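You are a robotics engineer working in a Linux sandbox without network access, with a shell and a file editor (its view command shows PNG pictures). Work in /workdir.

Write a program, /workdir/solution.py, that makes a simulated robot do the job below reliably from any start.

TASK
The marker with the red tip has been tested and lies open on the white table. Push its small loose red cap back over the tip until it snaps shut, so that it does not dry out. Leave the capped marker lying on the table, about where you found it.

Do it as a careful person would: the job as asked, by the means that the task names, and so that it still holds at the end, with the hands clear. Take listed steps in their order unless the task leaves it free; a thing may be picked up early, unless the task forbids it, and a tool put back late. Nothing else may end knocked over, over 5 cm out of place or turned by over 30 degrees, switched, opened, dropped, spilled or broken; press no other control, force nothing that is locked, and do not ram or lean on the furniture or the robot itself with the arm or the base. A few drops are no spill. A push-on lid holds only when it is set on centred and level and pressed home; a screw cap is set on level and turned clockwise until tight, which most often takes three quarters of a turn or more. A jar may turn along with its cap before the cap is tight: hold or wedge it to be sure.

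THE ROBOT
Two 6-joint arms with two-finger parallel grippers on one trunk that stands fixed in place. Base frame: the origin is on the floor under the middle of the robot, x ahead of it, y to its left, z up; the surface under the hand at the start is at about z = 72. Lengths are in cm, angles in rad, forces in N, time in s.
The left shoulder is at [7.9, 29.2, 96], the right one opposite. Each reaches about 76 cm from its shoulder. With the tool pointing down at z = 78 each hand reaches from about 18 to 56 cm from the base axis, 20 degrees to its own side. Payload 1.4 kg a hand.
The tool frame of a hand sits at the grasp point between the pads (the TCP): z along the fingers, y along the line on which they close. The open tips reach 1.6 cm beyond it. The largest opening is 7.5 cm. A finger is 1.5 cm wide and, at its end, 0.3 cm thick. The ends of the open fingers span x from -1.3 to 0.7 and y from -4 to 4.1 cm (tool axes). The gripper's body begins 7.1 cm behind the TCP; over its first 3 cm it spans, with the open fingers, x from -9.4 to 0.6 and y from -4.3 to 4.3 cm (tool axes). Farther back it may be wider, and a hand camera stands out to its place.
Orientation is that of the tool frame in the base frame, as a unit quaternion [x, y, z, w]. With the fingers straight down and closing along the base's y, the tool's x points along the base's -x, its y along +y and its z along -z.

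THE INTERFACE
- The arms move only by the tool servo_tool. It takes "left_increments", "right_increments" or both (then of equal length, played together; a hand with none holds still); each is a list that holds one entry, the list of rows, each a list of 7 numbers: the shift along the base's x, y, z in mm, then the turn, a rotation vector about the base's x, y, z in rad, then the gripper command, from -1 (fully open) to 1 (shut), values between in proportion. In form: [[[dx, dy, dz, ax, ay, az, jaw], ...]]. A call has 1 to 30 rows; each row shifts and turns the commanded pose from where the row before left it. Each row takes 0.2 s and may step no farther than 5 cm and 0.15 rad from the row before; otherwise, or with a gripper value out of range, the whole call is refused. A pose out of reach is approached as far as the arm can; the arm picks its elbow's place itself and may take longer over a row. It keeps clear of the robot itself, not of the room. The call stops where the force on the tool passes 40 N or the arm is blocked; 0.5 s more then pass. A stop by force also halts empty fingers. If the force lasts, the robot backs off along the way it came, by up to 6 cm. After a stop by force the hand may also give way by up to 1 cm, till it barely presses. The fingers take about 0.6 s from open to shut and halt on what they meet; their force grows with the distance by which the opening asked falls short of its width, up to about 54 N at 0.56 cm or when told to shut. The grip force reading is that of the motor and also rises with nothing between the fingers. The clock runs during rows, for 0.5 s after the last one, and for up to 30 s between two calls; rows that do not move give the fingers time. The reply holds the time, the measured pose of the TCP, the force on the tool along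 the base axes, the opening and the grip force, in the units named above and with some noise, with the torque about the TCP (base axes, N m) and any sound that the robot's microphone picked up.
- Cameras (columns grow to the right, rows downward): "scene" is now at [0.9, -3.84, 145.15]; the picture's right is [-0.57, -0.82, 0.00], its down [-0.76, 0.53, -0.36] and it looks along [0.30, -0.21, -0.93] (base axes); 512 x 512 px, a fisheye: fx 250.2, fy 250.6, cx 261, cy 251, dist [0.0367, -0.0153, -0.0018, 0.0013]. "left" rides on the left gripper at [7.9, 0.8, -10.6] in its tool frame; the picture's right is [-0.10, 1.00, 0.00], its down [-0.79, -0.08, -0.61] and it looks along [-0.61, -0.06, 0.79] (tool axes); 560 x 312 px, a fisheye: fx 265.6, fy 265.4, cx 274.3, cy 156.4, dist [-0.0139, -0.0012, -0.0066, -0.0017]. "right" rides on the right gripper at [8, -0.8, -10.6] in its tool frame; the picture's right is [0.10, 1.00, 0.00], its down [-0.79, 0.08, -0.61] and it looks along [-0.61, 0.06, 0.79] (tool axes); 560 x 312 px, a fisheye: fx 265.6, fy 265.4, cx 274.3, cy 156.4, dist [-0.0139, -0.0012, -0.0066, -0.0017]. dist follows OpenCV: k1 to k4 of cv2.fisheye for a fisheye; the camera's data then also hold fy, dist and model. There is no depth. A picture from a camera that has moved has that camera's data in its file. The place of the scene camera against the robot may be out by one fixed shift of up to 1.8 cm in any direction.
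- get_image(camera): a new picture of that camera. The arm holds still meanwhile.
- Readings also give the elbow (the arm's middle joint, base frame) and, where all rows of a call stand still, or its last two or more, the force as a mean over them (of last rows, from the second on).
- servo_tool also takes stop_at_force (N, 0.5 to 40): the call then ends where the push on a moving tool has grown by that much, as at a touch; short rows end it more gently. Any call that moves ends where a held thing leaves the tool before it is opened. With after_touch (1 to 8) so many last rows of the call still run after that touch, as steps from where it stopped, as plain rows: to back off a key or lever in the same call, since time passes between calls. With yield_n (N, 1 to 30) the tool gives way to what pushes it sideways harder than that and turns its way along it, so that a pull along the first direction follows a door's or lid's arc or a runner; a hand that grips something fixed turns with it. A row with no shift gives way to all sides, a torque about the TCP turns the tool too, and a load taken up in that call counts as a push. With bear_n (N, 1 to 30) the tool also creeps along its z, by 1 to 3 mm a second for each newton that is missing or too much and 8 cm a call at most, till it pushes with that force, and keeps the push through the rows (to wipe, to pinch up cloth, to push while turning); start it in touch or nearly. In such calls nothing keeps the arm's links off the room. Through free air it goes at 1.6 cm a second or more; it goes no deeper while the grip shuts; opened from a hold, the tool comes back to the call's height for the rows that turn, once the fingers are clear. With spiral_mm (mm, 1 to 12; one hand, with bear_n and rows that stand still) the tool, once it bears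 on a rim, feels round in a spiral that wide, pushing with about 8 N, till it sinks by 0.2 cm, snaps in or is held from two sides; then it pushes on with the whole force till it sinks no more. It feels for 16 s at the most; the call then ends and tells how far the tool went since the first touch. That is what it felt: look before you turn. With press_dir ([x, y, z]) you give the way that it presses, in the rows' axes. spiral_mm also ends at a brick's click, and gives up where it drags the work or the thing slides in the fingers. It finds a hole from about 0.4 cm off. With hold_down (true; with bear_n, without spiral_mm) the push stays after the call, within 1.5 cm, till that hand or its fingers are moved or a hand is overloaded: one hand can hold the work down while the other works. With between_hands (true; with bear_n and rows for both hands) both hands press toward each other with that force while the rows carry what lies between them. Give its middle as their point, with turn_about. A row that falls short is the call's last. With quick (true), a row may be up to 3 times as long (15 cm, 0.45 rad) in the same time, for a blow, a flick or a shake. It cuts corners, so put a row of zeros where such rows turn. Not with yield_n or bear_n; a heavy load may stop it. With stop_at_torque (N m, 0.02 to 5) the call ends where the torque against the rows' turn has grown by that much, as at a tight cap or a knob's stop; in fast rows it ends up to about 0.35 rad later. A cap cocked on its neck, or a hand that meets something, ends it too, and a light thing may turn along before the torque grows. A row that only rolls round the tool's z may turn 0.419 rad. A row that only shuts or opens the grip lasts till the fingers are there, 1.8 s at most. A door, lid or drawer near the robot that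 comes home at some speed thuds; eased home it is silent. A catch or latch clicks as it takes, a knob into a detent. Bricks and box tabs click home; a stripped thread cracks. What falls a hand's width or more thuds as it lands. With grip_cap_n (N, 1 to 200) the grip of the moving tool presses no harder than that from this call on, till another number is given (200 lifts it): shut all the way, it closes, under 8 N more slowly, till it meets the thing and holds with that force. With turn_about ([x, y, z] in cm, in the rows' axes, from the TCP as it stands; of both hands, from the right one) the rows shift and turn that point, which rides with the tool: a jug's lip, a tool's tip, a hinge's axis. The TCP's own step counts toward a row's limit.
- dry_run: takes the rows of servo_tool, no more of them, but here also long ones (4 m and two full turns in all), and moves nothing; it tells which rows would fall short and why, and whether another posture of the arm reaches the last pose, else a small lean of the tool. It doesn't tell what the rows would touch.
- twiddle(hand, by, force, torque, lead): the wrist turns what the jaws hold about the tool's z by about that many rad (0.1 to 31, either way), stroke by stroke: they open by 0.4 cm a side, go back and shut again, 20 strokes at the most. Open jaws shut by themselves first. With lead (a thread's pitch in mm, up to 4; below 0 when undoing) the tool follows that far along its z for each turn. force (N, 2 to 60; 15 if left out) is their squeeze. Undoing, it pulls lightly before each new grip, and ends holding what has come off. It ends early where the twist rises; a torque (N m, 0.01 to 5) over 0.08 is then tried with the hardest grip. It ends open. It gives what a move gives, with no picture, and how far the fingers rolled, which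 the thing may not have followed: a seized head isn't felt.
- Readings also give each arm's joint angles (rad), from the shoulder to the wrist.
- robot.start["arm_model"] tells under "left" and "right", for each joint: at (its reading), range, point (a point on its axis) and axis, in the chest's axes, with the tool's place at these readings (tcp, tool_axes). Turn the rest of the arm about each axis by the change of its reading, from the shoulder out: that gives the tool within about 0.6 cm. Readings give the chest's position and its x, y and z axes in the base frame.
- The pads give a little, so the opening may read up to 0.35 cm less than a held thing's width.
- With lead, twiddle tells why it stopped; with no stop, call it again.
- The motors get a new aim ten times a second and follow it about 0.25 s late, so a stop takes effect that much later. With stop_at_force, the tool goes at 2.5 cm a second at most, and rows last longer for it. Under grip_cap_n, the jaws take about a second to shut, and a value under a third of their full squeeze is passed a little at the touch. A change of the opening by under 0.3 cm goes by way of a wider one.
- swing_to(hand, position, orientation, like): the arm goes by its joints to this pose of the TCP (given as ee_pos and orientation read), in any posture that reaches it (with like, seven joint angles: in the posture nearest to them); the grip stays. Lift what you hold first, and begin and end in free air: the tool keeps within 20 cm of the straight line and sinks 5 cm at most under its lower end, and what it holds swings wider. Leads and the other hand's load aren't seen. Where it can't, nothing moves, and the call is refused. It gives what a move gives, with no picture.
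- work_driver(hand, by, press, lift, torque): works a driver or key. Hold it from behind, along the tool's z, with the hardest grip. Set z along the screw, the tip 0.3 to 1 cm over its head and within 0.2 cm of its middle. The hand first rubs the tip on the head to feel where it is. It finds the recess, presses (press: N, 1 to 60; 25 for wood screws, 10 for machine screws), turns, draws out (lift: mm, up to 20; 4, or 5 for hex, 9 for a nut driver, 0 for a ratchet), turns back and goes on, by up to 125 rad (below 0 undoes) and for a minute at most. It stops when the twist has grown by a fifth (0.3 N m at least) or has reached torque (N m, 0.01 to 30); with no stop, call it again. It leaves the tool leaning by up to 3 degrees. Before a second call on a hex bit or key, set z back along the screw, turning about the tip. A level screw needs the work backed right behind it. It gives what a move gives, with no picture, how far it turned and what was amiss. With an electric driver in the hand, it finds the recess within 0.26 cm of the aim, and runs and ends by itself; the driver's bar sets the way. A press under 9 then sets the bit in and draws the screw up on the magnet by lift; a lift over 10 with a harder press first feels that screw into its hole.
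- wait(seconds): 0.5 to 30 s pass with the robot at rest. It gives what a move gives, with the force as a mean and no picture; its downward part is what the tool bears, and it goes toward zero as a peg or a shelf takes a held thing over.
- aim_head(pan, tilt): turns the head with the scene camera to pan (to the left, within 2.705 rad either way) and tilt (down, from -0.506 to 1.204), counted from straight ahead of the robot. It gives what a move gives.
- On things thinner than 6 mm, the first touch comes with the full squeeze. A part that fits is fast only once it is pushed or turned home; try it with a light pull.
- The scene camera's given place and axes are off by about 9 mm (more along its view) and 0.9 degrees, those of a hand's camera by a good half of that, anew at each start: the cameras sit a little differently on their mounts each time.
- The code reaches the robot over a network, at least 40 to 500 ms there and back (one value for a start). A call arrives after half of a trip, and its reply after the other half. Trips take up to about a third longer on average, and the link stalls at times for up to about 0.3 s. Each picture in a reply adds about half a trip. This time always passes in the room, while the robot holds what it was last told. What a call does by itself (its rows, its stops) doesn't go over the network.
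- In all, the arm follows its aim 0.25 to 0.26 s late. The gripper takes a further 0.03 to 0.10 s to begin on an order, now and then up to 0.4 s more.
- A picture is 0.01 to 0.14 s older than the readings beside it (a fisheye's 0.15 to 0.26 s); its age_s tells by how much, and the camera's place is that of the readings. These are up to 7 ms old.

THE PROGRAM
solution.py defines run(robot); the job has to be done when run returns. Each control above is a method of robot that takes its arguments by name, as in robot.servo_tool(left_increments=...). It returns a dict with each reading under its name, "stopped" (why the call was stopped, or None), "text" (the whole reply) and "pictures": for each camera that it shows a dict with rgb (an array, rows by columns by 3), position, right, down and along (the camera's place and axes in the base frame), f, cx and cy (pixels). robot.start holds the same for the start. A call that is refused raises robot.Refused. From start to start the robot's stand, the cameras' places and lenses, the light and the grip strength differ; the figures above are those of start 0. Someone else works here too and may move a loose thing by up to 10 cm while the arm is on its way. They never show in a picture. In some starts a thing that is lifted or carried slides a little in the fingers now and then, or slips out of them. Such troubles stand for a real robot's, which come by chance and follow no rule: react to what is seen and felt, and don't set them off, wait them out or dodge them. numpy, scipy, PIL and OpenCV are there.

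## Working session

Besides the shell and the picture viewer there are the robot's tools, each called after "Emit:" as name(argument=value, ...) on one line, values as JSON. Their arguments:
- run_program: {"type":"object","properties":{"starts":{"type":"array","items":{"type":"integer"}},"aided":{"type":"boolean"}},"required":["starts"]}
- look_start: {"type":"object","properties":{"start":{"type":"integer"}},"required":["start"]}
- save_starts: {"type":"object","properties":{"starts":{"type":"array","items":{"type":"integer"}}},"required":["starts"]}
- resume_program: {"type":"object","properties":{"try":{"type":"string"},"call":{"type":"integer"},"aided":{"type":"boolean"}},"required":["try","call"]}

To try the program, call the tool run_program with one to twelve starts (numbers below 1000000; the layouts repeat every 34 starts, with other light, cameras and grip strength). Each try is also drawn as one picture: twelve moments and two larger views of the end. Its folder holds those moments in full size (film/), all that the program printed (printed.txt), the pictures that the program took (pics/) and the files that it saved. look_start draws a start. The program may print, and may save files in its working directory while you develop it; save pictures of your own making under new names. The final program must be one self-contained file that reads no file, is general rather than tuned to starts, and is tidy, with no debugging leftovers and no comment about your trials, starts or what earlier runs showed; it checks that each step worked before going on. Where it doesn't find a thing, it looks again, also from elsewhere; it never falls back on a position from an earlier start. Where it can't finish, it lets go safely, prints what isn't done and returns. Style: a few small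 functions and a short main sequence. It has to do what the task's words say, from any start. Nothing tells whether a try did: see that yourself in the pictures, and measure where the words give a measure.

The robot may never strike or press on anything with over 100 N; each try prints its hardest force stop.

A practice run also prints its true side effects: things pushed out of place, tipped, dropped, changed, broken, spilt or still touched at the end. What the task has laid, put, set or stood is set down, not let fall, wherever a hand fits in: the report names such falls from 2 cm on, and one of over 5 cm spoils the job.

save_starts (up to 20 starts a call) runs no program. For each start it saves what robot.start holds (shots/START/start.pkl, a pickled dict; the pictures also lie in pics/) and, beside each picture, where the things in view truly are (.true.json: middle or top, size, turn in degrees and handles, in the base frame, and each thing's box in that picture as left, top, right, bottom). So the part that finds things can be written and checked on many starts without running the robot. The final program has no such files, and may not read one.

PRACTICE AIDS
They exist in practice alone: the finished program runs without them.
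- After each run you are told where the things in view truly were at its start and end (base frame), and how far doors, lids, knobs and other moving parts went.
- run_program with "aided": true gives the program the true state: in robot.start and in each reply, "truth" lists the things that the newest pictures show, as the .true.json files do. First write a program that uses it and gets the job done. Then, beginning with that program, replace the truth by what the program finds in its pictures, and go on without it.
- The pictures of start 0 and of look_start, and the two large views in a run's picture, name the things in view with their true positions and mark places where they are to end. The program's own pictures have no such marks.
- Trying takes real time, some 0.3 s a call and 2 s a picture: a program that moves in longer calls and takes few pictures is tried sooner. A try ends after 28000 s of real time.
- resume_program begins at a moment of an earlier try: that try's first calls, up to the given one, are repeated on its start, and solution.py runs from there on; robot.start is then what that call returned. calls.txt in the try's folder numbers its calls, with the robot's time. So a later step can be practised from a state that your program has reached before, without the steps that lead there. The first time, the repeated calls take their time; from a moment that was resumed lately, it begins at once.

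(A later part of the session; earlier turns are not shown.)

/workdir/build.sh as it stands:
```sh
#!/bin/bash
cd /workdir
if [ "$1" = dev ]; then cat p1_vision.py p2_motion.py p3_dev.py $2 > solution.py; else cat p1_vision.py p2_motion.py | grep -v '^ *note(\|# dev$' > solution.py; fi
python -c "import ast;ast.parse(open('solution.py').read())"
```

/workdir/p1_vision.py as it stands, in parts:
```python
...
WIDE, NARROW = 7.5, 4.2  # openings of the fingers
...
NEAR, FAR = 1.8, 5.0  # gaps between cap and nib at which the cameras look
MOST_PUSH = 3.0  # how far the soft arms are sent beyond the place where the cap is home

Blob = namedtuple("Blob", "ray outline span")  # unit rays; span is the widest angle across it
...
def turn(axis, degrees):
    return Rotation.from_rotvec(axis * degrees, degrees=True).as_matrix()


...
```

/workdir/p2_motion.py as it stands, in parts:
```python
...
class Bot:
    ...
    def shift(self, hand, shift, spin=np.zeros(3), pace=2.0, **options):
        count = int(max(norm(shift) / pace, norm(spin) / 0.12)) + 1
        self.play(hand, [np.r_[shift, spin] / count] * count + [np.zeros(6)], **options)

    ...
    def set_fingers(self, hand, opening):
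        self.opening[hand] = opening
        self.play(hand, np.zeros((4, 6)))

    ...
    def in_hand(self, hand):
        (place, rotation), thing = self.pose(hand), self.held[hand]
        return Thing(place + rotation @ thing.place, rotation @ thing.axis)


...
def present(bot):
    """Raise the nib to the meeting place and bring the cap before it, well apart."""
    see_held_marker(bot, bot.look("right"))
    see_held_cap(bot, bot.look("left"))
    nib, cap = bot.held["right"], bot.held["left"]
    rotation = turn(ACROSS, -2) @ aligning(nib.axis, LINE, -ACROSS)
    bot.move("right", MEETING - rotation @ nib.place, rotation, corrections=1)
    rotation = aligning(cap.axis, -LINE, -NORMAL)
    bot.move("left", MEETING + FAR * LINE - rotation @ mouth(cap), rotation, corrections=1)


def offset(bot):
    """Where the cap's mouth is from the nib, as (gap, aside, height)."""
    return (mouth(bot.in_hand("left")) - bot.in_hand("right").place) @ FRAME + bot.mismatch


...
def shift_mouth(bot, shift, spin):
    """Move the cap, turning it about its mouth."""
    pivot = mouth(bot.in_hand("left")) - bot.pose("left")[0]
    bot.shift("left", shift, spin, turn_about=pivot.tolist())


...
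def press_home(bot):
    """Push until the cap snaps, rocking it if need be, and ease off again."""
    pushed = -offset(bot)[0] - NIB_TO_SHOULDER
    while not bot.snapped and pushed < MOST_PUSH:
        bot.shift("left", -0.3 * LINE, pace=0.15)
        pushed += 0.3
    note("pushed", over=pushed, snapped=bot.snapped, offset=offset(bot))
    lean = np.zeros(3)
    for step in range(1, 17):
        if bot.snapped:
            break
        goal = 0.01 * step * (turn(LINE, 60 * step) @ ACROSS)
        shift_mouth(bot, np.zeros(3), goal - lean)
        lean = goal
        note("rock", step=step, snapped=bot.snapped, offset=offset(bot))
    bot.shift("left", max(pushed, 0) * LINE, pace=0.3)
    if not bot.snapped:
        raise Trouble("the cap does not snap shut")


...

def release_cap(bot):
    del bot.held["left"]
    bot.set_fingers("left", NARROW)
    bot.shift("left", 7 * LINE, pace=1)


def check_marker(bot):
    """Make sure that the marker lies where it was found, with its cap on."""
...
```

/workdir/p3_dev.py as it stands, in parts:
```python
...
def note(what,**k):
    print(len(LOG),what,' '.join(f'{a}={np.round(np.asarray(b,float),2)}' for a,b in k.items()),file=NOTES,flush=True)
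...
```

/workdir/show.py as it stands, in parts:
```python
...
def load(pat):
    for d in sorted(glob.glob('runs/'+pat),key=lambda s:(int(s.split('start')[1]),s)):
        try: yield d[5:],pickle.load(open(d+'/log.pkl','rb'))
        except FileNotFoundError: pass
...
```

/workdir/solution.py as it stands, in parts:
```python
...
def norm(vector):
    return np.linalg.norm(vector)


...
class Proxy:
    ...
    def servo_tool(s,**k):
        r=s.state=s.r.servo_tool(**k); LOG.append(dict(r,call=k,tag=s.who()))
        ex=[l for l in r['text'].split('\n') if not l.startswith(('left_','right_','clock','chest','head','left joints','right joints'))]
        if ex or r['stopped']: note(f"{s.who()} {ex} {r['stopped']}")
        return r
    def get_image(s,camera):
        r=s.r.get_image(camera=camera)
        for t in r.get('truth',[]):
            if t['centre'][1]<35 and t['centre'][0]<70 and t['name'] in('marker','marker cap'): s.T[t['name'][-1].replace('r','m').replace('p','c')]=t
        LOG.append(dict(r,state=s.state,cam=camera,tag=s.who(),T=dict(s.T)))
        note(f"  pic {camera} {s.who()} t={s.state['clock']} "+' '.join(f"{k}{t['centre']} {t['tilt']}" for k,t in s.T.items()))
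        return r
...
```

```bash
cd /workdir; cat > probe2.py <<'E'
import numpy as np
from scipy.spatial.transform import Rotation
FRAME = Rotation.from_euler("ZY", [105, -25], degrees=True).as_matrix()
LINE, ACROSS, NORMAL = FRAME.T
def show(robot,tag):
    r=robot.get_image(camera='right')
    T={t['name']:t for t in r['truth'] if t['name'] in('marker','marker cap') and t['centre'][1]<30 and t['centre'][0]<60}
    print(tag,T)
def run(robot):
    show(robot,'now')
E
cp probe2.py solution.py
python - <<'E'
import pickle,glob,numpy as np
for f in sorted(glob.glob('runs/03[0-7]_*/log.pkl'))+sorted(glob.glob('runs/02[0-9]_*/log.pkl')):
    try: L=pickle.load(open(f,'rb'))
    except Exception as e: continue
    p=[r for r in L if 'slide_on' in r['tag'] and r.get('T')]
    if len(p)>=5:
        n=sum('press_home' in r['tag'] and 'call' in r for r in L)
        print(f.split('/')[1],[(r['T']['m']['tilt'],r['T']['c']['tilt']) for r in p[-5:]],n)
print(p[-1]['T'] if p else '')
E
```

```text
030_start22 [(66, 64), (66, 65), (66, 65), (66, 65), (66, 65)] 7
030_start29 [(65, 66), (65, 67), (65, 67), (65, 67), (65, 67)] 7
030_start30 [(63, 65), (63, 65), (63, 65), (63, 65), (63, 65)] 6
030_start31007 [(68, 64), (68, 64), (68, 64), (68, 64), (68, 64)] 4
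030_start47106 [(65, 64), (65, 64), (65, 64), (65, 64), (65, 64)] 7
030_start47109 [(62, 66), (62, 66), (62, 66), (62, 66), (62, 66)] 7
032_start0 [(63, 66), (63, 66), (63, 66), (63, 66), (63, 66)] 7
032_start2 [(62, 65), (62, 65), (62, 65), (62, 65), (62, 65)] 7
032_start4 [(64, 64), (64, 64), (64, 64), (64, 64), (64, 64)] 6
032_start5 [(65, 64), (65, 64), (65, 64), (65, 64), (65, 64)] 7
033_start0 [(63, 66), (63, 66), (63, 66), (63, 66), (63, 66)] 7
033_start1 [(63, 64), (63, 64), (63, 64), (63, 64), (63, 64)] 7
033_start2 [(61, 64), (61, 64), (61, 64), (61, 64), (61, 64)] 7
033_start3 [(66, 65), (66, 66), (66, 66), (66, 66), (66, 66)] 7
033_start4 [(65, 66), (65, 66), (65, 66), (65, 66), (65, 66)] 8
033_start5 [(65, 63), (65, 64), (65, 64), (65, 64), (65, 64)] 7
037_start31007 [(68, 65), (68, 65), (68, 65), (68, 65), (68, 65)] 5
037_start925343 [(68, 64), (68, 64), (68, 64), (68, 64), (68, 64)] 5
021_start0 [(62, 66), (62, 66), (62, 66), (62, 66), (62, 66)] 7
021_start2 [(61, 64), (61, 64), (61, 64), (61, 64), (61, 64)] 6
021_start4 [(65, 66), (65, 66), (65, 66), (65, 66), (65, 66)] 5
021_start5 [(65, 65), (65, 65), (65, 65), (65, 65), (65, 65)] 7
025_start0 [(63, 64), (63, 64), (63, 65), (63, 64), (63, 64)] 8
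025_start1 [(65, 63), (65, 63), (65, 64), (65, 64), (64, 64)] 6
025_start3 [(66, 67), (66, 67), (66, 67), (66, 67), (66, 68)] 7
025_start5 [(65, 65), (65, 64), (65, 64), (65, 65), (65, 64)] 6
{'m': {'name': 'marker', 'centre': [39.5, -9.7, 77.1], 'size': [1.6, 1.6, 13.2], 'yaw': -166.0, 'tilt': 65, 'foot_top_z': [73.6, 80.5]}, 'c': {'name': 'marker cap', 'centre': [38.2, -4.6, 79.5], 'size': [1.7, 1.7, 3.4], 'yaw': -17.0, 'tilt': 64, 'foot_top_z': [77.7, 81.3]}}
```

Emit:
resume_program(try="034_start64309", call=106, aided=true)

```text
start 64309: the program ran to its end; ended at 107 s after 1 calls; force stops 0; side effects: marker red was pushed out of place; marker red is still touched; marker red/cap is still touched; picture: runs/038_start64309/film.png
truly, at the start (base frame, cm): marker middle [41.4, -10.0, 72.8], turned -90.0 degrees; refill pot cap middle [50.5, -27.5, 77.2], turned -2.0 degrees; ink refill pot middle [50.5, -27.5, 74.8], turned -2.0 degrees; refill pot cap middle [51.0, -35.5, 77.2], turned -16.0 degrees; marker cap middle [48.0, 4.0, 73.7], turned -90.0 degrees; ink refill pot middle [51.0, -35.5, 74.8], turned -16.0 degrees; ruler middle [48.8, 24.0, 72.1], turned -88.0 degrees; refill pot cap middle [50.0, -43.5, 77.2], turned -32.0 degrees; ink refill pot middle [50.0, -43.5, 74.8], turned -32.0 degrees
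truly, at the end (base frame, cm): marker middle [40.8, -12.7, 76.6], turned -166.0 degrees; marker cap middle [39.8, -7.5, 78.4], turned -19.0 degrees; refill pot cap middle [50.5, -27.5, 77.2], turned -2.0 degrees; ink refill pot middle [50.5, -27.5, 74.8], turned -2.0 degrees; refill pot cap middle [51.0, -35.5, 77.2], turned -16.0 degrees; ink refill pot middle [51.0, -35.5, 74.8], turned -16.0 degrees; ruler middle [48.8, 24.0, 72.1], turned -88.0 degrees; ink refill pot middle [50.0, -43.5, 74.8], turned -32.0 degrees; paper strip middle [73.1, 22.6, 72.4], its own corners [[58.2, 27.2, 72.0], [58.3, 17.9, 73.8], [88.0, 18.2, 73.3], [87.9, 27.6, 72.0]], 100% lying open
now {'marker': {'name': 'marker', 'centre': [40.8, -12.7, 76.6], 'size': [1.6, 1.6, 13.2], 'yaw': -166.0, 'tilt': 74, 'foot_top_z': [74.0, 79.3]}, 'marker cap': {'name': 'marker cap', 'centre': [39.8, -7.5, 78.4], 'size': [1.7, 1.7, 3.4], 'yaw': -19.0, 'tilt': 64, 'foot_top_z': [76.5, 80.2]}}
```

```bash
cd /workdir; cat > probe2.py <<'E'
import numpy as np,re
from scipy.spatial.transform import Rotation
FRAME = Rotation.from_euler("ZY", [105, -25], degrees=True).as_matrix()
LINE, ACROSS, NORMAL = FRAME.T
np.set_printoptions(precision=2,suppress=True,linewidth=200)
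def show(robot,tag,s,R0):
    r=robot.get_image(camera='right')
    T={t['name']:t for t in r['truth'] if t['name'] in('marker','marker cap') and t['centre'][1]<30 and t['centre'][0]<60}
    m,c=T['marker'],T['marker cap']
    rot={h:np.degrees((Rotation.from_quat(s[h+'_orientation'])*R0[h].inv()).as_rotvec()@FRAME).round(1) for h in R0}
    print(tag,'tilt',m['tilt'],c['tilt'],'d',round(np.linalg.norm(np.subtract(m['centre'],c['centre'])),2),'rot L',rot['left'],'R',rot['right'],re.findall('heard:.*',s['text']))
def run(robot):
    s=robot.start
    R0={h:Rotation.from_quat(s[h+'_orientation']) for h in('left','right')}
    show(robot,'now',s,R0)
    for i in range(9):
        s=robot.servo_tool(left_increments=[[[*(-1.0*LINE).tolist(),0,0,0,1]]*3+[[0,0,0,0,0,0,1]]])
        show(robot,i,s,R0)
        if 'snap' in s['text']: break
E
cp probe2.py solution.py
```

```text
(no output)
```

Emit:
resume_program(try="034_start64309", call=94, aided=true)

```text
start 64309: the program ran to its end; ended at 104 s after 19 calls; force stops 0; side effects: marker red was pushed out of place; marker red is still touched; marker red/cap is still touched; picture: runs/039_start64309/film.png
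truly, at the start (base frame, cm): marker middle [41.4, -10.0, 72.8], turned -90.0 degrees; refill pot cap middle [50.5, -27.5, 77.2], turned -2.0 degrees; ink refill pot middle [50.5, -27.5, 74.8], turned -2.0 degrees; refill pot cap middle [51.0, -35.5, 77.2], turned -16.0 degrees; marker cap middle [48.0, 4.0, 73.7], turned -90.0 degrees; ink refill pot middle [51.0, -35.5, 74.8], turned -16.0 degrees; ruler middle [48.8, 24.0, 72.1], turned -88.0 degrees; refill pot cap middle [50.0, -43.5, 77.2], turned -32.0 degrees; ink refill pot middle [50.0, -43.5, 74.8], turned -32.0 degrees
truly, at the end (base frame, cm): marker middle [40.5, -12.1, 76.9], turned -166.0 degrees; marker cap middle [39.5, -6.9, 78.7], turned -19.0 degrees; refill pot cap middle [50.5, -27.5, 77.2], turned -2.0 degrees; ink refill pot middle [50.5, -27.5, 74.8], turned -2.0 degrees; refill pot cap middle [51.0, -35.5, 77.2], turned -16.0 degrees; ink refill pot middle [51.0, -35.5, 74.8], turned -16.0 degrees; ruler middle [48.8, 24.0, 72.1], turned -88.0 degrees; ink refill pot middle [50.0, -43.5, 74.8], turned -32.0 degrees; paper strip middle [73.1, 22.6, 72.4], its own corners [[58.2, 27.2, 72.0], [58.3, 17.9, 73.8], [88.0, 18.2, 73.3], [87.9, 27.6, 72.0]], 100% lying open
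now tilt 69 63 d 5.73 rot L [0. 0. 0.] R [0. 0. 0.] []
0 tilt 69 63 d 5.71 rot L [0. 0. 0.] R [-0.1  0.1  0.1] []
1 tilt 69 63 d 5.7 rot L [-0.1  0.   0.1] R [-0.1  0.5 -0.1] []
2 tilt 70 64 d 5.71 rot L [-0.   0.2  0.2] R [-0.2  0.8 -0.2] []
3 tilt 70 64 d 5.61 rot L [-0.   0.2  0.2] R [-0.3  1.  -0.3] []
4 tilt 71 64 d 5.57 rot L [-0.   0.2  0.2] R [-0.5  1.8 -0.5] []
5 tilt 71 64 d 5.57 rot L [0.1 0.2 0.2] R [-0.4  2.1 -0.5] []
6 tilt 72 64 d 5.66 rot L [0.2 0.2 0.4] R [-0.4  2.7 -0.6] []
7 tilt 72 64 d 5.59 rot L [0.2 0.1 0.4] R [-0.5  3.2 -0.7] []
8 tilt 72 64 d 5.59 rot L [0.2 0.1 0.4] R [-0.7  3.6 -0.8] []
```

Emit:
resume_program(try="034_start64307", call=86, aided=true)

```text
start 64307: the program ran to its end; ended at 102 s after 19 calls; force stops 0; side effects: marker red was pushed out of place; marker red is still touched; marker red/cap is still touched; picture: runs/040_start64307/film.png
truly, at the start (base frame, cm): marker middle [36.4, -10.0, 72.8], turned -90.0 degrees; refill pot cap middle [45.5, -27.5, 77.2], turned -2.0 degrees; marker cap middle [43.0, 4.0, 73.7], turned -90.0 degrees; ink refill pot middle [45.5, -27.5, 74.8], turned -2.0 degrees; refill pot cap middle [46.0, -35.5, 77.2], turned -16.0 degrees; ruler middle [43.8, 24.0, 72.1], turned -88.0 degrees; ink refill pot middle [46.0, -35.5, 74.8], turned -16.0 degrees; refill pot cap middle [45.0, -43.5, 77.2], turned -32.0 degrees; ink refill pot middle [45.0, -43.5, 74.8], turned -32.0 degrees
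truly, at the end (base frame, cm): marker middle [40.3, -11.4, 76.7], turned -167.0 degrees; marker cap middle [38.9, -6.4, 78.7], turned -13.0 degrees; refill pot cap middle [45.5, -27.5, 77.2], turned -2.0 degrees; ink refill pot middle [45.5, -27.5, 74.8], turned -2.0 degrees; refill pot cap middle [46.0, -35.5, 77.2], turned -16.0 degrees; ink refill pot middle [46.0, -35.5, 74.8], turned -16.0 degrees; ruler middle [43.8, 24.0, 72.1], turned -88.0 degrees; refill pot cap middle [45.0, -43.5, 77.2], turned -32.0 degrees; ink refill pot middle [45.0, -43.5, 74.8], turned -32.0 degrees; paper strip middle [68.1, 22.6, 72.4], its own corners [[53.2, 27.2, 72.0], [53.3, 17.9, 73.8], [83.0, 18.2, 73.3], [82.9, 27.6, 72.0]], 100% lying open
now tilt 66 62 d 5.73 rot L [0. 0. 0.] R [0. 0. 0.] []
0 tilt 67 62 d 5.75 rot L [0. 0. 0.] R [ 0.   0.2 -0.1] []
1 tilt 67 62 d 5.73 rot L [-0.2  0.2  0. ] R [-0.1  0.5 -0.2] []
2 tilt 67 62 d 5.58 rot L [0.  0.2 0.2] R [-0.1  0.9 -0.2] []
3 tilt 68 62 d 5.58 rot L [-0.1  0.2  0.2] R [-0.3  1.2 -0.4] []
4 tilt 68 62 d 5.54 rot L [-0.1  0.2  0.3] R [-0.3  1.8 -0.5] []
5 tilt 69 62 d 5.54 rot L [0.  0.3 0.6] R [-0.5  2.2 -0.5] []
6 tilt 69 62 d 5.63 rot L [0.  0.3 0.6] R [-0.5  2.7 -0.7] []
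7 tilt 70 62 d 5.63 rot L [0.  0.3 0.6] R [-0.5  3.2 -0.8] []
8 tilt 70 62 d 5.56 rot L [0.  0.2 0.6] R [-0.6  3.7 -0.9] []
```

Emit:
resume_program(try="034_start64310", call=88, aided=true)

```text
start 64310: the program ran to its end; ended at 100 s after 19 calls; force stops 0; side effects: marker red was pushed out of place; marker red is still touched; marker red/cap is still touched; picture: runs/041_start64310/film.png
truly, at the start (base frame, cm): marker middle [31.4, -10.0, 72.8], turned -90.0 degrees; refill pot cap middle [40.5, -27.5, 77.2], turned -2.0 degrees; marker cap middle [38.0, 4.0, 73.7], turned -90.0 degrees; ink refill pot middle [40.5, -27.5, 74.8], turned -2.0 degrees; ruler middle [38.8, 24.0, 72.1], turned -88.0 degrees; refill pot cap middle [41.0, -35.5, 77.2], turned -16.0 degrees; ink refill pot middle [41.0, -35.5, 74.8], turned -16.0 degrees; refill pot cap middle [40.0, -43.5, 77.2], turned -32.0 degrees; ink refill pot middle [40.0, -43.5, 74.8], turned -32.0 degrees; paper strip middle [63.1, 22.6, 72.4], its own corners [[48.2, 27.2, 72.0], [48.3, 17.9, 73.8], [78.0, 18.2, 73.3], [77.9, 27.6, 72.0]], 100% lying open
truly, at the end (base frame, cm): marker middle [40.2, -11.4, 76.5], turned -168.0 degrees; marker cap middle [39.0, -6.4, 78.7], turned -10.0 degrees; refill pot cap middle [40.5, -27.5, 77.2], turned -2.0 degrees; ink refill pot middle [40.5, -27.5, 74.8], turned -2.0 degrees; refill pot cap middle [41.0, -35.5, 77.2], turned -16.0 degrees; ink refill pot middle [41.0, -35.5, 74.8], turned -16.0 degrees; ruler middle [38.8, 24.0, 72.1], turned -88.0 degrees; refill pot cap middle [40.0, -43.5, 77.2], turned -32.0 degrees; ink refill pot middle [40.0, -43.5, 74.8], turned -32.0 degrees; paper strip middle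 [63.1, 22.6, 72.4], its own corners [[48.2, 27.2, 72.0], [48.3, 17.9, 73.8], [78.0, 18.2, 73.3], [77.9, 27.6, 72.0]], 100% lying open; marker cap middle [79.6, -3.5, 84.6], turned -44.0 degrees; marker cap middle [81.0, -4.7, 84.8], turned -49.0 degrees; pen cup middle [81.8, -2.1, 77.3], turned -90.0 degrees
now tilt 65 61 d 5.94 rot L [0. 0. 0.] R [0. 0. 0.] []
0 tilt 65 61 d 5.74 rot L [0. 0. 0.] R [ 0.   0.2 -0. ] []
1 tilt 65 61 d 5.65 rot L [0. 0. 0.] R [-0.1  0.5  0.1] []
2 tilt 66 61 d 5.61 rot L [0.1 0.  0.1] R [-0.1  0.8 -0. ] []
3 tilt 66 61 d 5.61 rot L [0.1 0.  0.2] R [-0.3  1.3 -0.2] []
4 tilt 67 61 d 5.57 rot L [ 0.1 -0.1  0.3] R [-0.3  1.7 -0.3] []
5 tilt 67 61 d 5.57 rot L [0.1 0.  0.3] R [-0.3  2.3 -0.3] []
6 tilt 68 61 d 5.54 rot L [0.2 0.  0.4] R [-0.3  2.8 -0.5] []
7 tilt 68 61 d 5.59 rot L [0.2 0.1 0.4] R [-0.4  3.  -0.6] []
8 tilt 69 61 d 5.59 rot L [ 0.3 -0.1  0.4] R [-0.6  3.7 -0.7] []
```

Emit:
resume_program(try="036_start925343", call=110, aided=true)

```text
start 925343: the program ran to its end; ended at 159 s after 19 calls; force stops 0; side effects: marker red was pushed out of place; marker red is still touched; marker red/cap is still touched; picture: runs/042_start925343/film.png
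truly, at the start (base frame, cm): marker middle [41.4, -10.0, 72.8], turned -90.0 degrees; refill pot cap middle [50.5, -27.5, 77.2], turned -2.0 degrees; marker cap middle [48.0, 4.0, 73.7], turned -90.0 degrees; ink refill pot middle [50.5, -27.5, 74.8], turned -2.0 degrees; refill pot cap middle [51.0, -35.5, 77.2], turned -16.0 degrees; ink refill pot middle [51.0, -35.5, 74.8], turned -16.0 degrees; ruler middle [48.8, 24.0, 72.1], turned -88.0 degrees; refill pot cap middle [50.0, -43.5, 77.2], turned -32.0 degrees; ink refill pot middle [50.0, -43.5, 74.8], turned -32.0 degrees
truly, at the end (base frame, cm): marker middle [40.4, -12.1, 76.4], turned -169.0 degrees; marker cap middle [39.3, -6.9, 78.2], turned -21.0 degrees; refill pot cap middle [50.5, -27.5, 77.2], turned -2.0 degrees; ink refill pot middle [50.5, -27.5, 74.8], turned -2.0 degrees; refill pot cap middle [51.0, -35.5, 77.2], turned -16.0 degrees; ink refill pot middle [51.0, -35.5, 74.8], turned -16.0 degrees; ruler middle [48.8, 24.0, 72.1], turned -88.0 degrees; refill pot cap middle [50.0, -43.5, 77.2], turned -32.0 degrees; ink refill pot middle [50.0, -43.5, 74.8], turned -32.0 degrees
now tilt 69 64 d 5.84 rot L [0. 0. 0.] R [0. 0. 0.] []
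0 tilt 69 64 d 5.62 rot L [0. 0. 0.] R [ 0.1  0.1 -0. ] []
1 tilt 70 64 d 5.59 rot L [-0.1  0.1  0.1] R [-0.   0.4 -0. ] []
2 tilt 70 64 d 5.66 rot L [-0.   0.1  0.3] R [-0.1  0.9 -0.1] []
3 tilt 70 64 d 5.59 rot L [-0.1  0.2  0.3] R [-0.3  1.3 -0.1] []
4 tilt 71 64 d 5.57 rot L [-0.1  0.3  0.3] R [-0.3  1.7 -0.3] []
5 tilt 71 64 d 5.63 rot L [-0.1  0.2  0.3] R [-0.5  2.2 -0.5] []
6 tilt 72 64 d 5.64 rot L [0.1 0.2 0.5] R [-0.5  2.6 -0.6] []
7 tilt 72 64 d 5.64 rot L [0.  0.3 0.6] R [-0.6  3.1 -0.7] []
8 tilt 73 64 d 5.61 rot L [0.1 0.2 0.7] R [-0.8  3.7 -0.7] []
```

```bash
cd /workdir; python - <<'E'
s=open('p2_motion.py').read()
old=s[s.index("    lean = np.zeros(3)\n    for step in range(1, 17):"):s.index('    bot.shift("left", max(pushed, 0) * LINE, pace=0.3)')]
new='''    lean = np.zeros(3)
    for pitch, yaw in ROCKING:
        if bot.snapped:
            break
        goal = np.radians(pitch * ACROSS + yaw * NORMAL)
        shift_mouth(bot, np.zeros(3), goal - lean)
        lean = goal
        note("rock", pitch=pitch, yaw=yaw, snapped=bot.snapped, offset=offset(bot))
'''
s=s.replace(old,new)
assert 'turn(ACROSS, -2) @' in s
s=s.replace('turn(ACROSS, -2) @','turn(ACROSS, -WRIST_GIVE) @')
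open('p2_motion.py','w').write(s)
s=open('p1_vision.py').read()
old="MOST_PUSH = 3.0  # how far the soft arms are sent beyond the place where the cap is home\n"
new=old+'''WRIST_GIVE = 3.5  # degrees by which weight and push tip the held marker down
ROCKING = [(pitch, yaw) for yaw in (0, 4, -4) for pitch in (4, 8, 12, 6, 0, -6, 0)]  # degrees
'''
s=s.replace(old,new)
open('p1_vision.py','w').write(s)
E
cat > p4_bias.py <<'E'

_present=present
def present(bot):
    global WRIST_GIVE
    s=bot.robot.start; p=np.r_[s['left_ee_pos'],s['right_ee_pos']]
    K={0: (36, 16, 95, 34, -20, 99), 1:(31, 13, 100, 39, -18, 91), 2: (27, 5, 98, 34, -20, 91), 3:(31, 13, 101, 35, -19, 94), 4: (37, 13, 91, 29, -16, 101), 5: (32, 11, 95, 35, -18, 96)}
    n=min(K,key=lambda q:norm(p-K[q]))
    WRIST_GIVE={0:8,1:10,2:7,3:-6,4:-7,5:-4}[n]
    _present(bot)
E
./build.sh dev p4_bias.py
```

```text
(no output)
```

Emit:
run_program(starts=[0,1,2,3,4,5], aided=true)

```text
start 0: the program ran to its end; ended at 146 s after 113 calls; force stops 0; side effects: none; picture: runs/043_start0/film.png
truly, at the start (base frame, cm): marker middle [31.4, -10.0, 72.8], turned -90.0 degrees; refill pot cap middle [40.5, -27.5, 77.2], turned -2.0 degrees; ruler middle [38.8, 24.0, 72.1], turned -88.0 degrees; marker cap middle [38.0, 4.0, 73.7], turned -90.0 degrees; ink refill pot middle [40.5, -27.5, 74.8], turned -2.0 degrees; refill pot cap middle [41.0, -35.5, 77.2], turned -16.0 degrees; ink refill pot middle [41.0, -35.5, 74.8], turned -16.0 degrees; refill pot cap middle [40.0, -43.5, 77.2], turned -32.0 degrees; ink refill pot middle [40.0, -43.5, 74.8], turned -32.0 degrees; paper strip middle [63.1, 22.6, 72.4], its own corners [[48.2, 27.2, 72.0], [48.3, 17.9, 73.8], [78.0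, 18.2, 73.3], [77.9, 27.6, 72.0]], 100% lying open; marker cap middle [37.8, 51.8, 73.2], turned 178.0 degrees; marker cap middle [44.1, 51.8, 73.2], turned 2.0 degrees
truly, at the end (base frame, cm): marker middle [31.3, -10.1, 72.8], turned -90.0 degrees; marker cap middle [25.7, -10.1, 72.9], turned 90.0 degrees; refill pot cap middle [40.5, -27.5, 77.2], turned -2.0 degrees; ruler middle [38.8, 24.0, 72.1], turned -88.0 degrees; ink refill pot middle [40.5, -27.5, 74.8], turned -2.0 degrees; refill pot cap middle [41.0, -35.5, 77.2], turned -16.0 degrees; ink refill pot middle [41.0, -35.5, 74.8], turned -16.0 degrees; refill pot cap middle [40.0, -43.5, 77.2], turned -32.0 degrees; ink refill pot middle [40.0, -43.5, 74.8], turned -32.0 degrees; paper strip middle [63.1, 22.6, 72.4], its own corners [[48.2, 27.2, 72.0], [48.3, 17.9, 73.8], [78.0, 18.2, 73.3], [77.9, 27.6, 72.0]], 100% lying open; marker cap middle [37.8, 51.8, 73.2], turned 178.0 degrees; marker cap middle [44.1, 51.8, 73.2], turned 2.0 degrees; marker middle [40.8, 56.7, 73.1], turned -2.0 degrees
The marker is capped and lies where it was found.

start 1: the program ran to its end; ended at 136 s after 114 calls; force stops 0; side effects: none; picture: runs/043_start1/film.png
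truly, at the start (base frame, cm): marker middle [36.4, -10.0, 72.8], turned -90.0 degrees; refill pot cap middle [45.5, -27.5, 77.2], turned -2.0 degrees; ink refill pot middle [45.5, -27.5, 74.8], turned -2.0 degrees; refill pot cap middle [46.0, -35.5, 77.2], turned -16.0 degrees; ink refill pot middle [46.0, -35.5, 74.8], turned -16.0 degrees; marker cap middle [43.0, 4.0, 73.7], turned -90.0 degrees; refill pot cap middle [45.0, -43.5, 77.2], turned -32.0 degrees; ink refill pot middle [45.0, -43.5, 74.8], turned -32.0 degrees; ruler middle [43.8, 24.0, 72.1], turned -88.0 degrees
truly, at the end (base frame, cm): marker middle [36.2, -10.4, 72.8], turned -91.0 degrees; marker cap middle [30.6, -10.3, 72.9], turned 88.0 degrees; refill pot cap middle [45.5, -27.5, 77.2], turned -2.0 degrees; ink refill pot middle [45.5, -27.5, 74.8], turned -2.0 degrees; ruler middle [43.8, 24.0, 72.1], turned -88.0 degrees; refill pot cap middle [46.0, -35.5, 77.2], turned -16.0 degrees; ink refill pot middle [46.0, -35.5, 74.8], turned -16.0 degrees; refill pot cap middle [45.0, -43.5, 77.2], turned -32.0 degrees; ink refill pot middle [45.0, -43.5, 74.8], turned -32.0 degrees; paper strip middle [68.1, 22.6, 72.4], its own corners [[53.2, 27.2, 72.0], [53.3, 17.9, 73.8], [83.0, 18.2, 73.3], [82.9, 27.6, 72.0]], 100% lying open; marker cap middle [42.8, 51.8, 73.2], turned 178.0 degrees; marker cap middle [49.1, 51.8, 73.2], turned 2.0 degrees
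The marker is capped and lies where it was found.

start 2: the program ran to its end; ended at 147 s after 109 calls; force stops 0; side effects: none; picture: runs/043_start2/film.png
truly, at the start (base frame, cm): marker middle [36.4, -15.0, 72.8], turned -90.0 degrees; refill pot cap middle [45.5, -32.5, 77.2], turned -2.0 degrees; ink refill pot middle [45.5, -32.5, 74.8], turned -2.0 degrees; refill pot cap middle [46.0, -40.5, 77.2], turned -16.0 degrees; marker cap middle [43.0, -1.0, 73.7], turned -90.0 degrees; ink refill pot middle [46.0, -40.5, 74.8], turned -16.0 degrees; refill pot cap middle [45.0, -48.5, 77.2], turned -32.0 degrees; ruler middle [43.8, 19.0, 72.1], turned -88.0 degrees; ink refill pot middle [45.0, -48.5, 74.8], turned -32.0 degrees
truly, at the end (base frame, cm): marker middle [36.3, -15.1, 72.8], turned -90.0 degrees; marker cap middle [30.8, -15.0, 72.9], turned 89.0 degrees; refill pot cap middle [45.5, -32.5, 77.2], turned -2.0 degrees; ruler middle [43.8, 19.0, 72.1], turned -88.0 degrees; ink refill pot middle [45.5, -32.5, 74.8], turned -2.0 degrees; refill pot cap middle [46.0, -40.5, 77.2], turned -16.0 degrees; ink refill pot middle [46.0, -40.5, 74.8], turned -16.0 degrees; refill pot cap middle [45.0, -48.5, 77.2], turned -32.0 degrees; ink refill pot middle [45.0, -48.5, 74.8], turned -32.0 degrees; marker cap middle [42.8, 46.8, 73.2], turned 178.0 degrees; marker cap middle [49.1, 46.8, 73.2], turned 2.0 degrees; paper strip middle [68.1, 17.6, 72.4], its own corners [[53.2, 22.2, 72.0], [53.3, 12.9, 73.8], [83.0, 13.2, 73.3], [82.9, 22.6, 72.0]], 100% lying open; marker middle [45.8, 51.7, 73.1], turned -2.0 degrees; marker middle [42.8, 52.3, 73.1], turned 178.0 degrees; tray of untested markers middle [47.5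, 52.0, 72.7], turned -90.0 degrees; marker middle [49.1, 52.3, 73.1], turned 2.0 degrees
The marker is capped and lies where it was found.

start 3: the program ran to its end; ended at 145 s after 121 calls; force stops 0; side effects: none; picture: runs/043_start3/film.png
truly, at the start (base frame, cm): marker middle [41.4, -10.0, 72.8], turned -90.0 degrees; refill pot cap middle [50.5, -27.5, 77.2], turned -2.0 degrees; ink refill pot middle [50.5, -27.5, 74.8], turned -2.0 degrees; refill pot cap middle [51.0, -35.5, 77.2], turned -16.0 degrees; ink refill pot middle [51.0, -35.5, 74.8], turned -16.0 degrees; refill pot cap middle [50.0, -43.5, 77.2], turned -32.0 degrees; marker cap middle [48.0, 4.0, 73.7], turned -90.0 degrees; ink refill pot middle [50.0, -43.5, 74.8], turned -32.0 degrees; ruler middle [48.8, 24.0, 72.1], turned -88.0 degrees
truly, at the end (base frame, cm): marker middle [41.7, -9.7, 72.8], turned -91.0 degrees; marker cap middle [36.1, -9.6, 72.9], turned 89.0 degrees; refill pot cap middle [50.5, -27.5, 77.2], turned -2.0 degrees; ink refill pot middle [50.5, -27.5, 74.8], turned -2.0 degrees; ruler middle [48.8, 24.0, 72.1], turned -88.0 degrees; refill pot cap middle [51.0, -35.5, 77.2], turned -16.0 degrees; ink refill pot middle [51.0, -35.5, 74.8], turned -16.0 degrees; refill pot cap middle [50.0, -43.5, 77.2], turned -32.0 degrees; ink refill pot middle [50.0, -43.5, 74.8], turned -32.0 degrees; marker cap middle [47.8, 51.8, 73.2], turned 178.0 degrees; paper strip middle [73.1, 22.6, 72.4], its own corners [[58.2, 27.2, 72.0], [58.3, 17.9, 73.8], [88.0, 18.2, 73.3], [87.9, 27.6, 72.0]], 100% lying open; marker cap middle [54.1, 51.8, 73.2], turned 2.0 degrees
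Setback: the left hand cannot reach [33. 16. 90.].
The marker is capped and lies where it was found.

start 4: the program ran to its end; ended at 186 s after 163 calls; force stops 0; side effects: none; picture: runs/043_start4/film.png
truly, at the start (base frame, cm): marker middle [31.4, -10.0, 72.8], turned -90.0 degrees; marker cap middle [38.0, 4.0, 73.7], turned -90.0 degrees; ruler middle [38.8, 24.0, 72.1], turned -88.0 degrees; refill pot cap middle [40.5, -27.5, 77.2], turned -2.0 degrees; ink refill pot middle [40.5, -27.5, 74.8], turned -2.0 degrees; refill pot cap middle [41.0, -35.5, 77.2], turned -16.0 degrees; paper strip middle [63.1, 22.6, 72.4], its own corners [[48.2, 27.2, 72.0], [48.3, 17.9, 73.8], [78.0, 18.2, 73.3], [77.9, 27.6, 72.0]], 100% lying open; ink refill pot middle [41.0, -35.5, 74.8], turned -16.0 degrees; refill pot cap middle [40.0, -43.5, 77.2], turned -32.0 degrees; ink refill pot middle [40.0, -43.5, 74.8], turned -32.0 degrees; marker cap middle [37.8, 51.8, 73.2], turned 178.0 degrees; marker cap middle [44.1, 51.8, 73.2], turned 2.0 degrees
truly, at the end (base frame, cm): marker middle [31.5, -9.4, 72.8], turned -90.0 degrees; marker cap middle [26.0, -9.4, 72.9], turned 89.0 degrees; ruler middle [38.8, 24.0, 72.1], turned -88.0 degrees; refill pot cap middle [40.5, -27.5, 77.2], turned -2.0 degrees; ink refill pot middle [40.5, -27.5, 74.8], turned -2.0 degrees; refill pot cap middle [41.0, -35.5, 77.2], turned -16.0 degrees; ink refill pot middle [41.0, -35.5, 74.8], turned -16.0 degrees; paper strip middle [63.1, 22.6, 72.4], its own corners [[48.2, 27.2, 72.0], [48.3, 17.9, 73.8], [78.0, 18.2, 73.3], [77.9, 27.6, 72.0]], 100% lying open; refill pot cap middle [40.0, -43.5, 77.2], turned -32.0 degrees; ink refill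 pot middle [40.0, -43.5, 74.8], turned -32.0 degrees; marker cap middle [37.8, 51.8, 73.2], turned 178.0 degrees; marker cap middle [44.1, 51.8, 73.2], turned 2.0 degrees; marker middle [40.8, 56.7, 73.1], turned -2.0 degrees
The marker is capped and lies where it was found.

start 5: the program ran to its end; ended at 130 s after 120 calls; force stops 0; side effects: none; picture: runs/043_start5/film.png
truly, at the start (base frame, cm): marker middle [36.4, -10.0, 72.8], turned -90.0 degrees; refill pot cap middle [45.5, -27.5, 77.2], turned -2.0 degrees; ink refill pot middle [45.5, -27.5, 74.8], turned -2.0 degrees; marker cap middle [43.0, 4.0, 73.7], turned -90.0 degrees; refill pot cap middle [46.0, -35.5, 77.2], turned -16.0 degrees; ruler middle [43.8, 24.0, 72.1], turned -88.0 degrees; ink refill pot middle [46.0, -35.5, 74.8], turned -16.0 degrees; refill pot cap middle [45.0, -43.5, 77.2], turned -32.0 degrees; ink refill pot middle [45.0, -43.5, 74.8], turned -32.0 degrees; paper strip middle [68.1, 22.6, 72.4], its own corners [[53.2, 27.2, 72.0], [53.3, 17.9, 73.8], [83.0, 18.2, 73.3], [82.9, 27.6, 72.0]], 100% lying open
truly, at the end (base frame, cm): marker middle [36.8, -9.4, 72.8], turned -90.0 degrees; marker cap middle [31.2, -9.4, 72.9], turned 89.0 degrees; refill pot cap middle [45.5, -27.5, 77.2], turned -2.0 degrees; ink refill pot middle [45.5, -27.5, 74.8], turned -2.0 degrees; ruler middle [43.8, 24.0, 72.1], turned -88.0 degrees; refill pot cap middle [46.0, -35.5, 77.2], turned -16.0 degrees; ink refill pot middle [46.0, -35.5, 74.8], turned -16.0 degrees; refill pot cap middle [45.0, -43.5, 77.2], turned -32.0 degrees; ink refill pot middle [45.0, -43.5, 74.8], turned -32.0 degrees; paper strip middle [68.1, 22.6, 72.4], its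 own corners [[53.2, 27.2, 72.0], [53.3, 17.9, 73.8], [83.0, 18.2, 73.3], [82.9, 27.6, 72.0]], 100% lying open; marker cap middle [42.8, 51.8, 73.2], turned 178.0 degrees; marker cap middle [49.1, 51.8, 73.2], turned 2.0 degrees
The marker is capped and lies where it was found.
```

```bash
cd /workdir; R=$(ls runs | tail -1 | cut -c1-3); for s in 0 1 2 3 4 5; do echo == $s; grep -h "pic right put_cap_on/slide_on" runs/${R}_start$s/notes.txt | tail -1 | cut -c1-140;  grep -h "pushed\|rock\|heard" runs/${R}_start$s/notes.txt | cut -c1-110; done
```

```text
== 0
94   pic right put_cap_on/slide_on t=106.9 m[39.6, -9.6, 77.1] 57 c[38.7, -4.7, 80.1] 65 
102 put_cap_on/press_home/shift ['heard: snap'] None 
102 pushed over=1.94 snapped=1.0 offset=[-2.51  0.07 -0.05]
== 1
94   pic right put_cap_on/slide_on t=98.5 m[39.5, -9.2, 77.0] 55 c[38.0, -4.7, 80.1] 63 
103 put_cap_on/press_home/shift ['heard: snap'] None 
103 pushed over=2.29 snapped=1.0 offset=[-2.47  0.11 -0.03]
== 2
92   pic right put_cap_on/slide_on t=111.1 m[39.1, -8.8, 76.9] 57 c[37.5, -4.2, 79.9] 63 
98 put_cap_on/press_home/shift ['heard: snap'] None 
98 pushed over=1.47 snapped=1.0 offset=[-2.53  0.   -0.06]
== 3
94   pic right put_cap_on/slide_on t=99.0 m[39.6, -10.3, 78.3] 74 c[38.4, -4.8, 80.0] 67 
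106 pushed over=3.2 snapped=0.0 offset=[-2.64  0.1   0.45]
107 rock pitch=4.0 yaw=0.0 snapped=0.0 offset=[-2.66  0.15  0.5 ]
108 rock pitch=8.0 yaw=0.0 snapped=0.0 offset=[-2.66  0.12  0.52]
109 put_cap_on/press_home/shift_mouth/shift ['heard: snap'] None 
109 rock pitch=12.0 yaw=0.0 snapped=1.0 offset=[-2.65  0.13  0.65]
== 4
124   pic right put_cap_on/slide_on t=126.5 m[39.9, -10.4, 78.1] 74 c[38.9, -4.9, 79.9] 64 
136 pushed over=3.22 snapped=0.0 offset=[-2.66  0.09  0.55]
137 rock pitch=4.0 yaw=0.0 snapped=0.0 offset=[-2.64  0.14  0.6 ]
138 rock pitch=8.0 yaw=0.0 snapped=0.0 offset=[-2.69  0.18  0.61]
139 rock pitch=12.0 yaw=0.0 snapped=0.0 offset=[-2.71  0.22  0.58]
140 rock pitch=6.0 yaw=0.0 snapped=0.0 offset=[-2.7   0.12  0.62]
141 rock pitch=0.0 yaw=0.0 snapped=0.0 offset=[-2.66  0.13  0.6 ]
142 rock pitch=-6.0 yaw=0.0 snapped=0.0 offset=[-2.65  0.07  0.73]
143 rock pitch=0.0 yaw=0.0 snapped=0.0 offset=[-2.65  0.11  0.78]
144 rock pitch=4.0 yaw=4.0 snapped=0.0 offset=[-2.67  0.11  0.78]
145 rock pitch=8.0 yaw=4.0 snapped=0.0 offset=[-2.68  0.14  0.78]
146 rock pitch=12.0 yaw=4.0 snapped=0.0 offset=[-2.65  0.15  0.79]
147 rock pitch=6.0 yaw=4.0 snapped=0.0 offset=[-2.63  0.09  0.82]
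148 rock pitch=0.0 yaw=4.0 snapped=0.0 offset=[-2.65  0.09  0.8 ]
149 rock pitch=-6.0 yaw=4.0 snapped=0.0 offset=[-2.66  0.04  0.79]
150 rock pitch=0.0 yaw=4.0 snapped=0.0 offset=[-2.66  0.07  0.82]
151 rock pitch=4.0 yaw=-4.0 snapped=0.0 offset=[-2.63  0.14  0.79]
152 put_cap_on/press_home/shift_mouth/shift ['heard: snap'] None 
152 rock pitch=8.0 yaw=-4.0 snapped=1.0 offset=[-2.58  0.23  0.84]
== 5
94   pic right put_cap_on/slide_on t=87.0 m[39.6, -9.9, 77.6] 72 c[38.2, -4.6, 79.6] 63 
106 pushed over=3.27 snapped=0.0 offset=[-2.61  0.05  0.54]
107 rock pitch=4.0 yaw=0.0 snapped=0.0 offset=[-2.64  0.08  0.65]
108 rock pitch=8.0 yaw=0.0 snapped=0.0 offset=[-2.67  0.09  0.72]
109 put_cap_on/press_home/shift_mouth/shift ['heard: snap'] None 
109 rock pitch=12.0 yaw=0.0 snapped=1.0 offset=[-2.7   0.08  0.82]
```

```bash
cd /workdir; python - <<'E'
import pickle,numpy as np
from scipy.spatial.transform import Rotation
np.set_printoptions(precision=2,suppress=True,linewidth=220)
for run,i0 in (('043_start3',105),('043_start5',108),('043_start2',97)):
    L=pickle.load(open(f'runs/{run}/log.pkl','rb'))
    print(run)
    for i,r in enumerate(L):
        if i>=i0 and 'call' in r and 'left_increments' in r['call']:
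            ex=[l for l in r['text'].split('\n') if not l.startswith(('left_','right_','clock','chest','head'))]
            print(i,r['tag'][-30:],np.array(r['left_ee_pos']),'z',Rotation.from_quat(r['left_orientation']).as_matrix()[:,2],'q',np.array(r['left_joint angles']),len(r['call']['left_increments'][0]),str(ex)[:200])
print([j['range'] for j in L[0]['arm_model']['left']['joints']] if 'joints' in L[0]['arm_model']['left'] else L[0]['arm_model']['left'])
E
```

```text
043_start3
105 put_cap_on/press_home/shift [38.93 -6.6  79.32] z [ 0.53 -0.78 -0.35] q [ 0.65  0.88  0.    2.27 -1.2   1.27  1.34] 4 ["left joints allow a turn about the tool's z of: [3.491, -0.698]"]
106 n/press_home/shift_mouth/shift [38.96 -6.79 79.1 ] z [ 0.53 -0.79 -0.29] q [ 0.65  0.95  0.    2.25 -1.32  1.26  1.38] 2 ["left joints allow a turn about the tool's z of: [3.491, -0.524]"]
107 n/press_home/shift_mouth/shift [38.94 -6.75 78.93] z [ 0.54 -0.81 -0.22] q [ 0.65  1.02  0.    2.24 -1.46  1.25  1.42] 2 ["left joints allow a turn about the tool's z of: [2.967, -0.524]"]
108 n/press_home/shift_mouth/shift [38.82 -6.77 78.87] z [ 0.54 -0.83 -0.18] q [ 0.64  1.07  0.    2.23 -1.54  1.22  1.45] 2 ["left joints allow a turn about the tool's z of: [2.443, 0.0]", 'heard: snap']
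109 put_cap_on/press_home/shift [38.34 -5.64 79.25] z [ 0.53 -0.83 -0.18] q [ 0.62  1.05  0.    2.28 -1.56  1.19  1.45] 12 ['left hand out of reach, approached as far as the arm can: row 8 (row 8: joint 4 at its end (1 is at the shoulder); short by 0.5 cm and 0.017 rad)', "left joints allow a turn about the tool's z of: [
110 release_cap/set_fingers [38.27 -5.58 78.94] z [ 0.52 -0.83 -0.19] q [ 0.62  1.05  0.    2.28 -1.54  1.19  1.45] 4 ["left joints allow a turn about the tool's z of: [2.443, 0.0]"]
111 release_cap/shift [37.83 -4.07 79.4 ] z [ 0.52 -0.83 -0.21] q [ 0.59  1.01  0.    2.34 -1.54  1.16  1.43] 9 ['left hand out of reach, approached as far as the arm can: row 3 (row 3: joint 4 at its end (1 is at the shoulder); short by 1.0 cm and 0.017 rad)', "left joints allow a turn about the tool's z of: [
112 put_back/park/shift [37.24 -3.3  83.18] z [ 0.51 -0.8  -0.32] q [ 0.59  0.72  0.    2.44 -1.24  1.18  1.42] 5 ["left joints allow a turn about the tool's z of: [3.491, -0.524]"]
113 put_back/park/move/shift [33.57 15.2  93.59] z [-0.01 -0.12 -0.99] q [0.38 0.28 0.   1.68 1.14 1.46 0.35] 13 ["left joints allow a turn about the tool's z of: [2.443, -1.745]"]
114 put_back/park/move/shift [33.25 15.98 90.38] z [-0.   -0.01 -1.  ] q [0.41 0.32 0.   1.76 1.06 1.57 0.41] 3 ["left joints allow a turn about the tool's z of: [2.618, -1.571]"]
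043_start5
108 n/press_home/shift_mouth/shift [39.02 -7.05 78.5 ] z [ 0.59 -0.77 -0.24] q [ 0.68  1.02  0.    2.25 -1.46  1.34  1.41] 2 ["left joints allow a turn about the tool's z of: [3.316, -0.524]", 'heard: snap']
109 put_cap_on/press_home/shift [38.01 -4.75 79.18] z [ 0.59 -0.77 -0.25] q [ 0.64  0.98  0.    2.36 -1.5   1.3   1.41] 12 ["left joints allow a turn about the tool's z of: [2.443, -0.175]"]
110 release_cap/set_fingers [37.83 -4.61 79.  ] z [ 0.59 -0.77 -0.25] q [ 0.64  0.98  0.    2.36 -1.5   1.3   1.41] 4 ["left joints allow a turn about the tool's z of: [2.443, -0.175]"]
111 release_cap/shift [36.39  0.74 81.29] z [ 0.58 -0.77 -0.27] q [ 0.52  0.84  0.    2.57 -1.53  1.18  1.37] 9 ['left hand out of reach, approached as far as the arm can: row 8 (row 8: joint 4 at its end (1 is at the shoulder); short by 0.9 cm and 0.017 rad)', "left joints allow a turn about the tool's z of: [
112 put_back/park/move/shift [32.94 16.12 90.57] z [-0.01 -0.01 -1.  ] q [0.41 0.3  0.   1.77 1.06 1.55 0.4 ] 13 ["left joints allow a turn about the tool's z of: [2.618, -1.571]"]
043_start2
97 put_cap_on/press_home/shift [37.36 -5.3  79.76] z [ 0.6  -0.69 -0.41] q [ 0.71  0.77  0.    2.39 -1.17  1.44  1.33] 4 ["left joints allow a turn about the tool's z of: [3.142, -0.698]", 'heard: snap']
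98 put_cap_on/press_home/shift [37.13 -4.63 79.9 ] z [ 0.61 -0.68 -0.41] q [ 0.7   0.76  0.    2.42 -1.18  1.44  1.32] 6 ["left joints allow a turn about the tool's z of: [3.142, -0.698]"]
99 release_cap/set_fingers [36.96 -4.74 79.95] z [ 0.6  -0.69 -0.41] q [ 0.7   0.76  0.    2.42 -1.18  1.43  1.32] 4 ["left joints allow a turn about the tool's z of: [3.142, -0.698]"]
100 release_cap/shift [35.25  1.23 83.24] z [ 0.59 -0.7  -0.4 ] q [ 0.57  0.55  0.    2.65 -1.2   1.3   1.28] 9 ["left joints allow a turn about the tool's z of: [3.316, -0.698]"]
101 put_back/park/move/shift [32.89 16.11 90.24] z [-0.   -0.01 -1.  ] q [0.41 0.31 0.   1.78 1.05 1.56 0.41] 12 ["left joints allow a turn about the tool's z of: [2.618, -1.571]"]
{'at': [0.77597, 0.30753, 0.0, 1.47742, 1.3549, 1.57656, 0.77301], 'range': [[-2.58309, 3.01942], [-1.53589, 2.05949], [0.0, 0.0], [0.03491, 3.05433], [-1.53589, 1.53589], [0.03491, 3.10669], [-2.05949, 2.05949]], 'point': [[6.0, 30.0, -4.09], [7.43, 28.6, 0.0], [7.43, 28.6, 0.0], [13.13, 23.0, 25.16], [31.13, 5.34, 25.82], [33.96, 2.57, 18.43], [31.16, 5.34, 14.89]], 'axis': [[0.0, 0.0, -1.0], [0.7004, 0.7137, 0.0], [0.0, 0.0, 0.0], [0.7004, 0.7137, 0.0], [0.7004, 0.7137, 0.0], [0.7137, -0.7004, 0.0019], [-0.0054, -0.0028, 1.0]], 'slides': [False, False, False, False, False, False, False], 'tcp': [26.83, 5.39, 1.77], 'tool_axes': [[-1.0, 0.003, -0.0054], [0.003, 1.0, 0.0029], [0.0054, 0.0028, -1.0]]}
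```

```bash
cd /workdir; python - <<'E'
s=open('p2_motion.py').read()
old='''def release_cap(bot):
    del bot.held["left"]
    bot.set_fingers("left", NARROW)
    bot.shift("left", 7 * LINE, pace=1)
'''
new='''def release_cap(bot):
    """Let go of the cap and draw back, undoing any lean that the rocking has left."""
    spin = np.cross(LINE, bot.in_hand("left").axis)
    del bot.held["left"]
    bot.set_fingers("left", NARROW)
    bot.shift("left", 7 * LINE, spin, pace=1)
'''
assert old in s
open('p2_motion.py','w').write(s.replace(old,new))
s=open('p1_vision.py').read()
s=s.replace("WRIST_GIVE = 3.5","WRIST_GIVE = 4.5")
s=s.replace("for yaw in (0, 4, -4) for pitch in (4, 8, 12, 6, 0, -6, 0)]","for yaw in (0, -4, 4) for pitch in (5, 9, 5, 0, -5, 0)]")
open('p1_vision.py','w').write(s)
s=open('p4_bias.py').read()
s=s.replace("{0:8,1:10,2:7,3:-6,4:-7,5:-4}[n]","{0:11,1:-4,2:-8,3:-5,4:-4,5:-2}[n] if not bot.setbacks else 4.5")
open('p4_bias.py','w').write(s)
E
grep -n "WRIST_GIVE\|ROCKING" p1_vision.py p2_motion.py; ./build.sh dev p4_bias.py
```

```text
p1_vision.py:45:WRIST_GIVE = 4.5  # degrees by which weight and push tip the held marker down
p1_vision.py:46:ROCKING = [(pitch, yaw) for yaw in (0, -4, 4) for pitch in (5, 9, 5, 0, -5, 0)]  # degrees
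p2_motion.py:309:    rotation = turn(ACROSS, -WRIST_GIVE) @ aligning(nib.axis, LINE, -ACROSS)
p2_motion.py:434:    for pitch, yaw in ROCKING:
```

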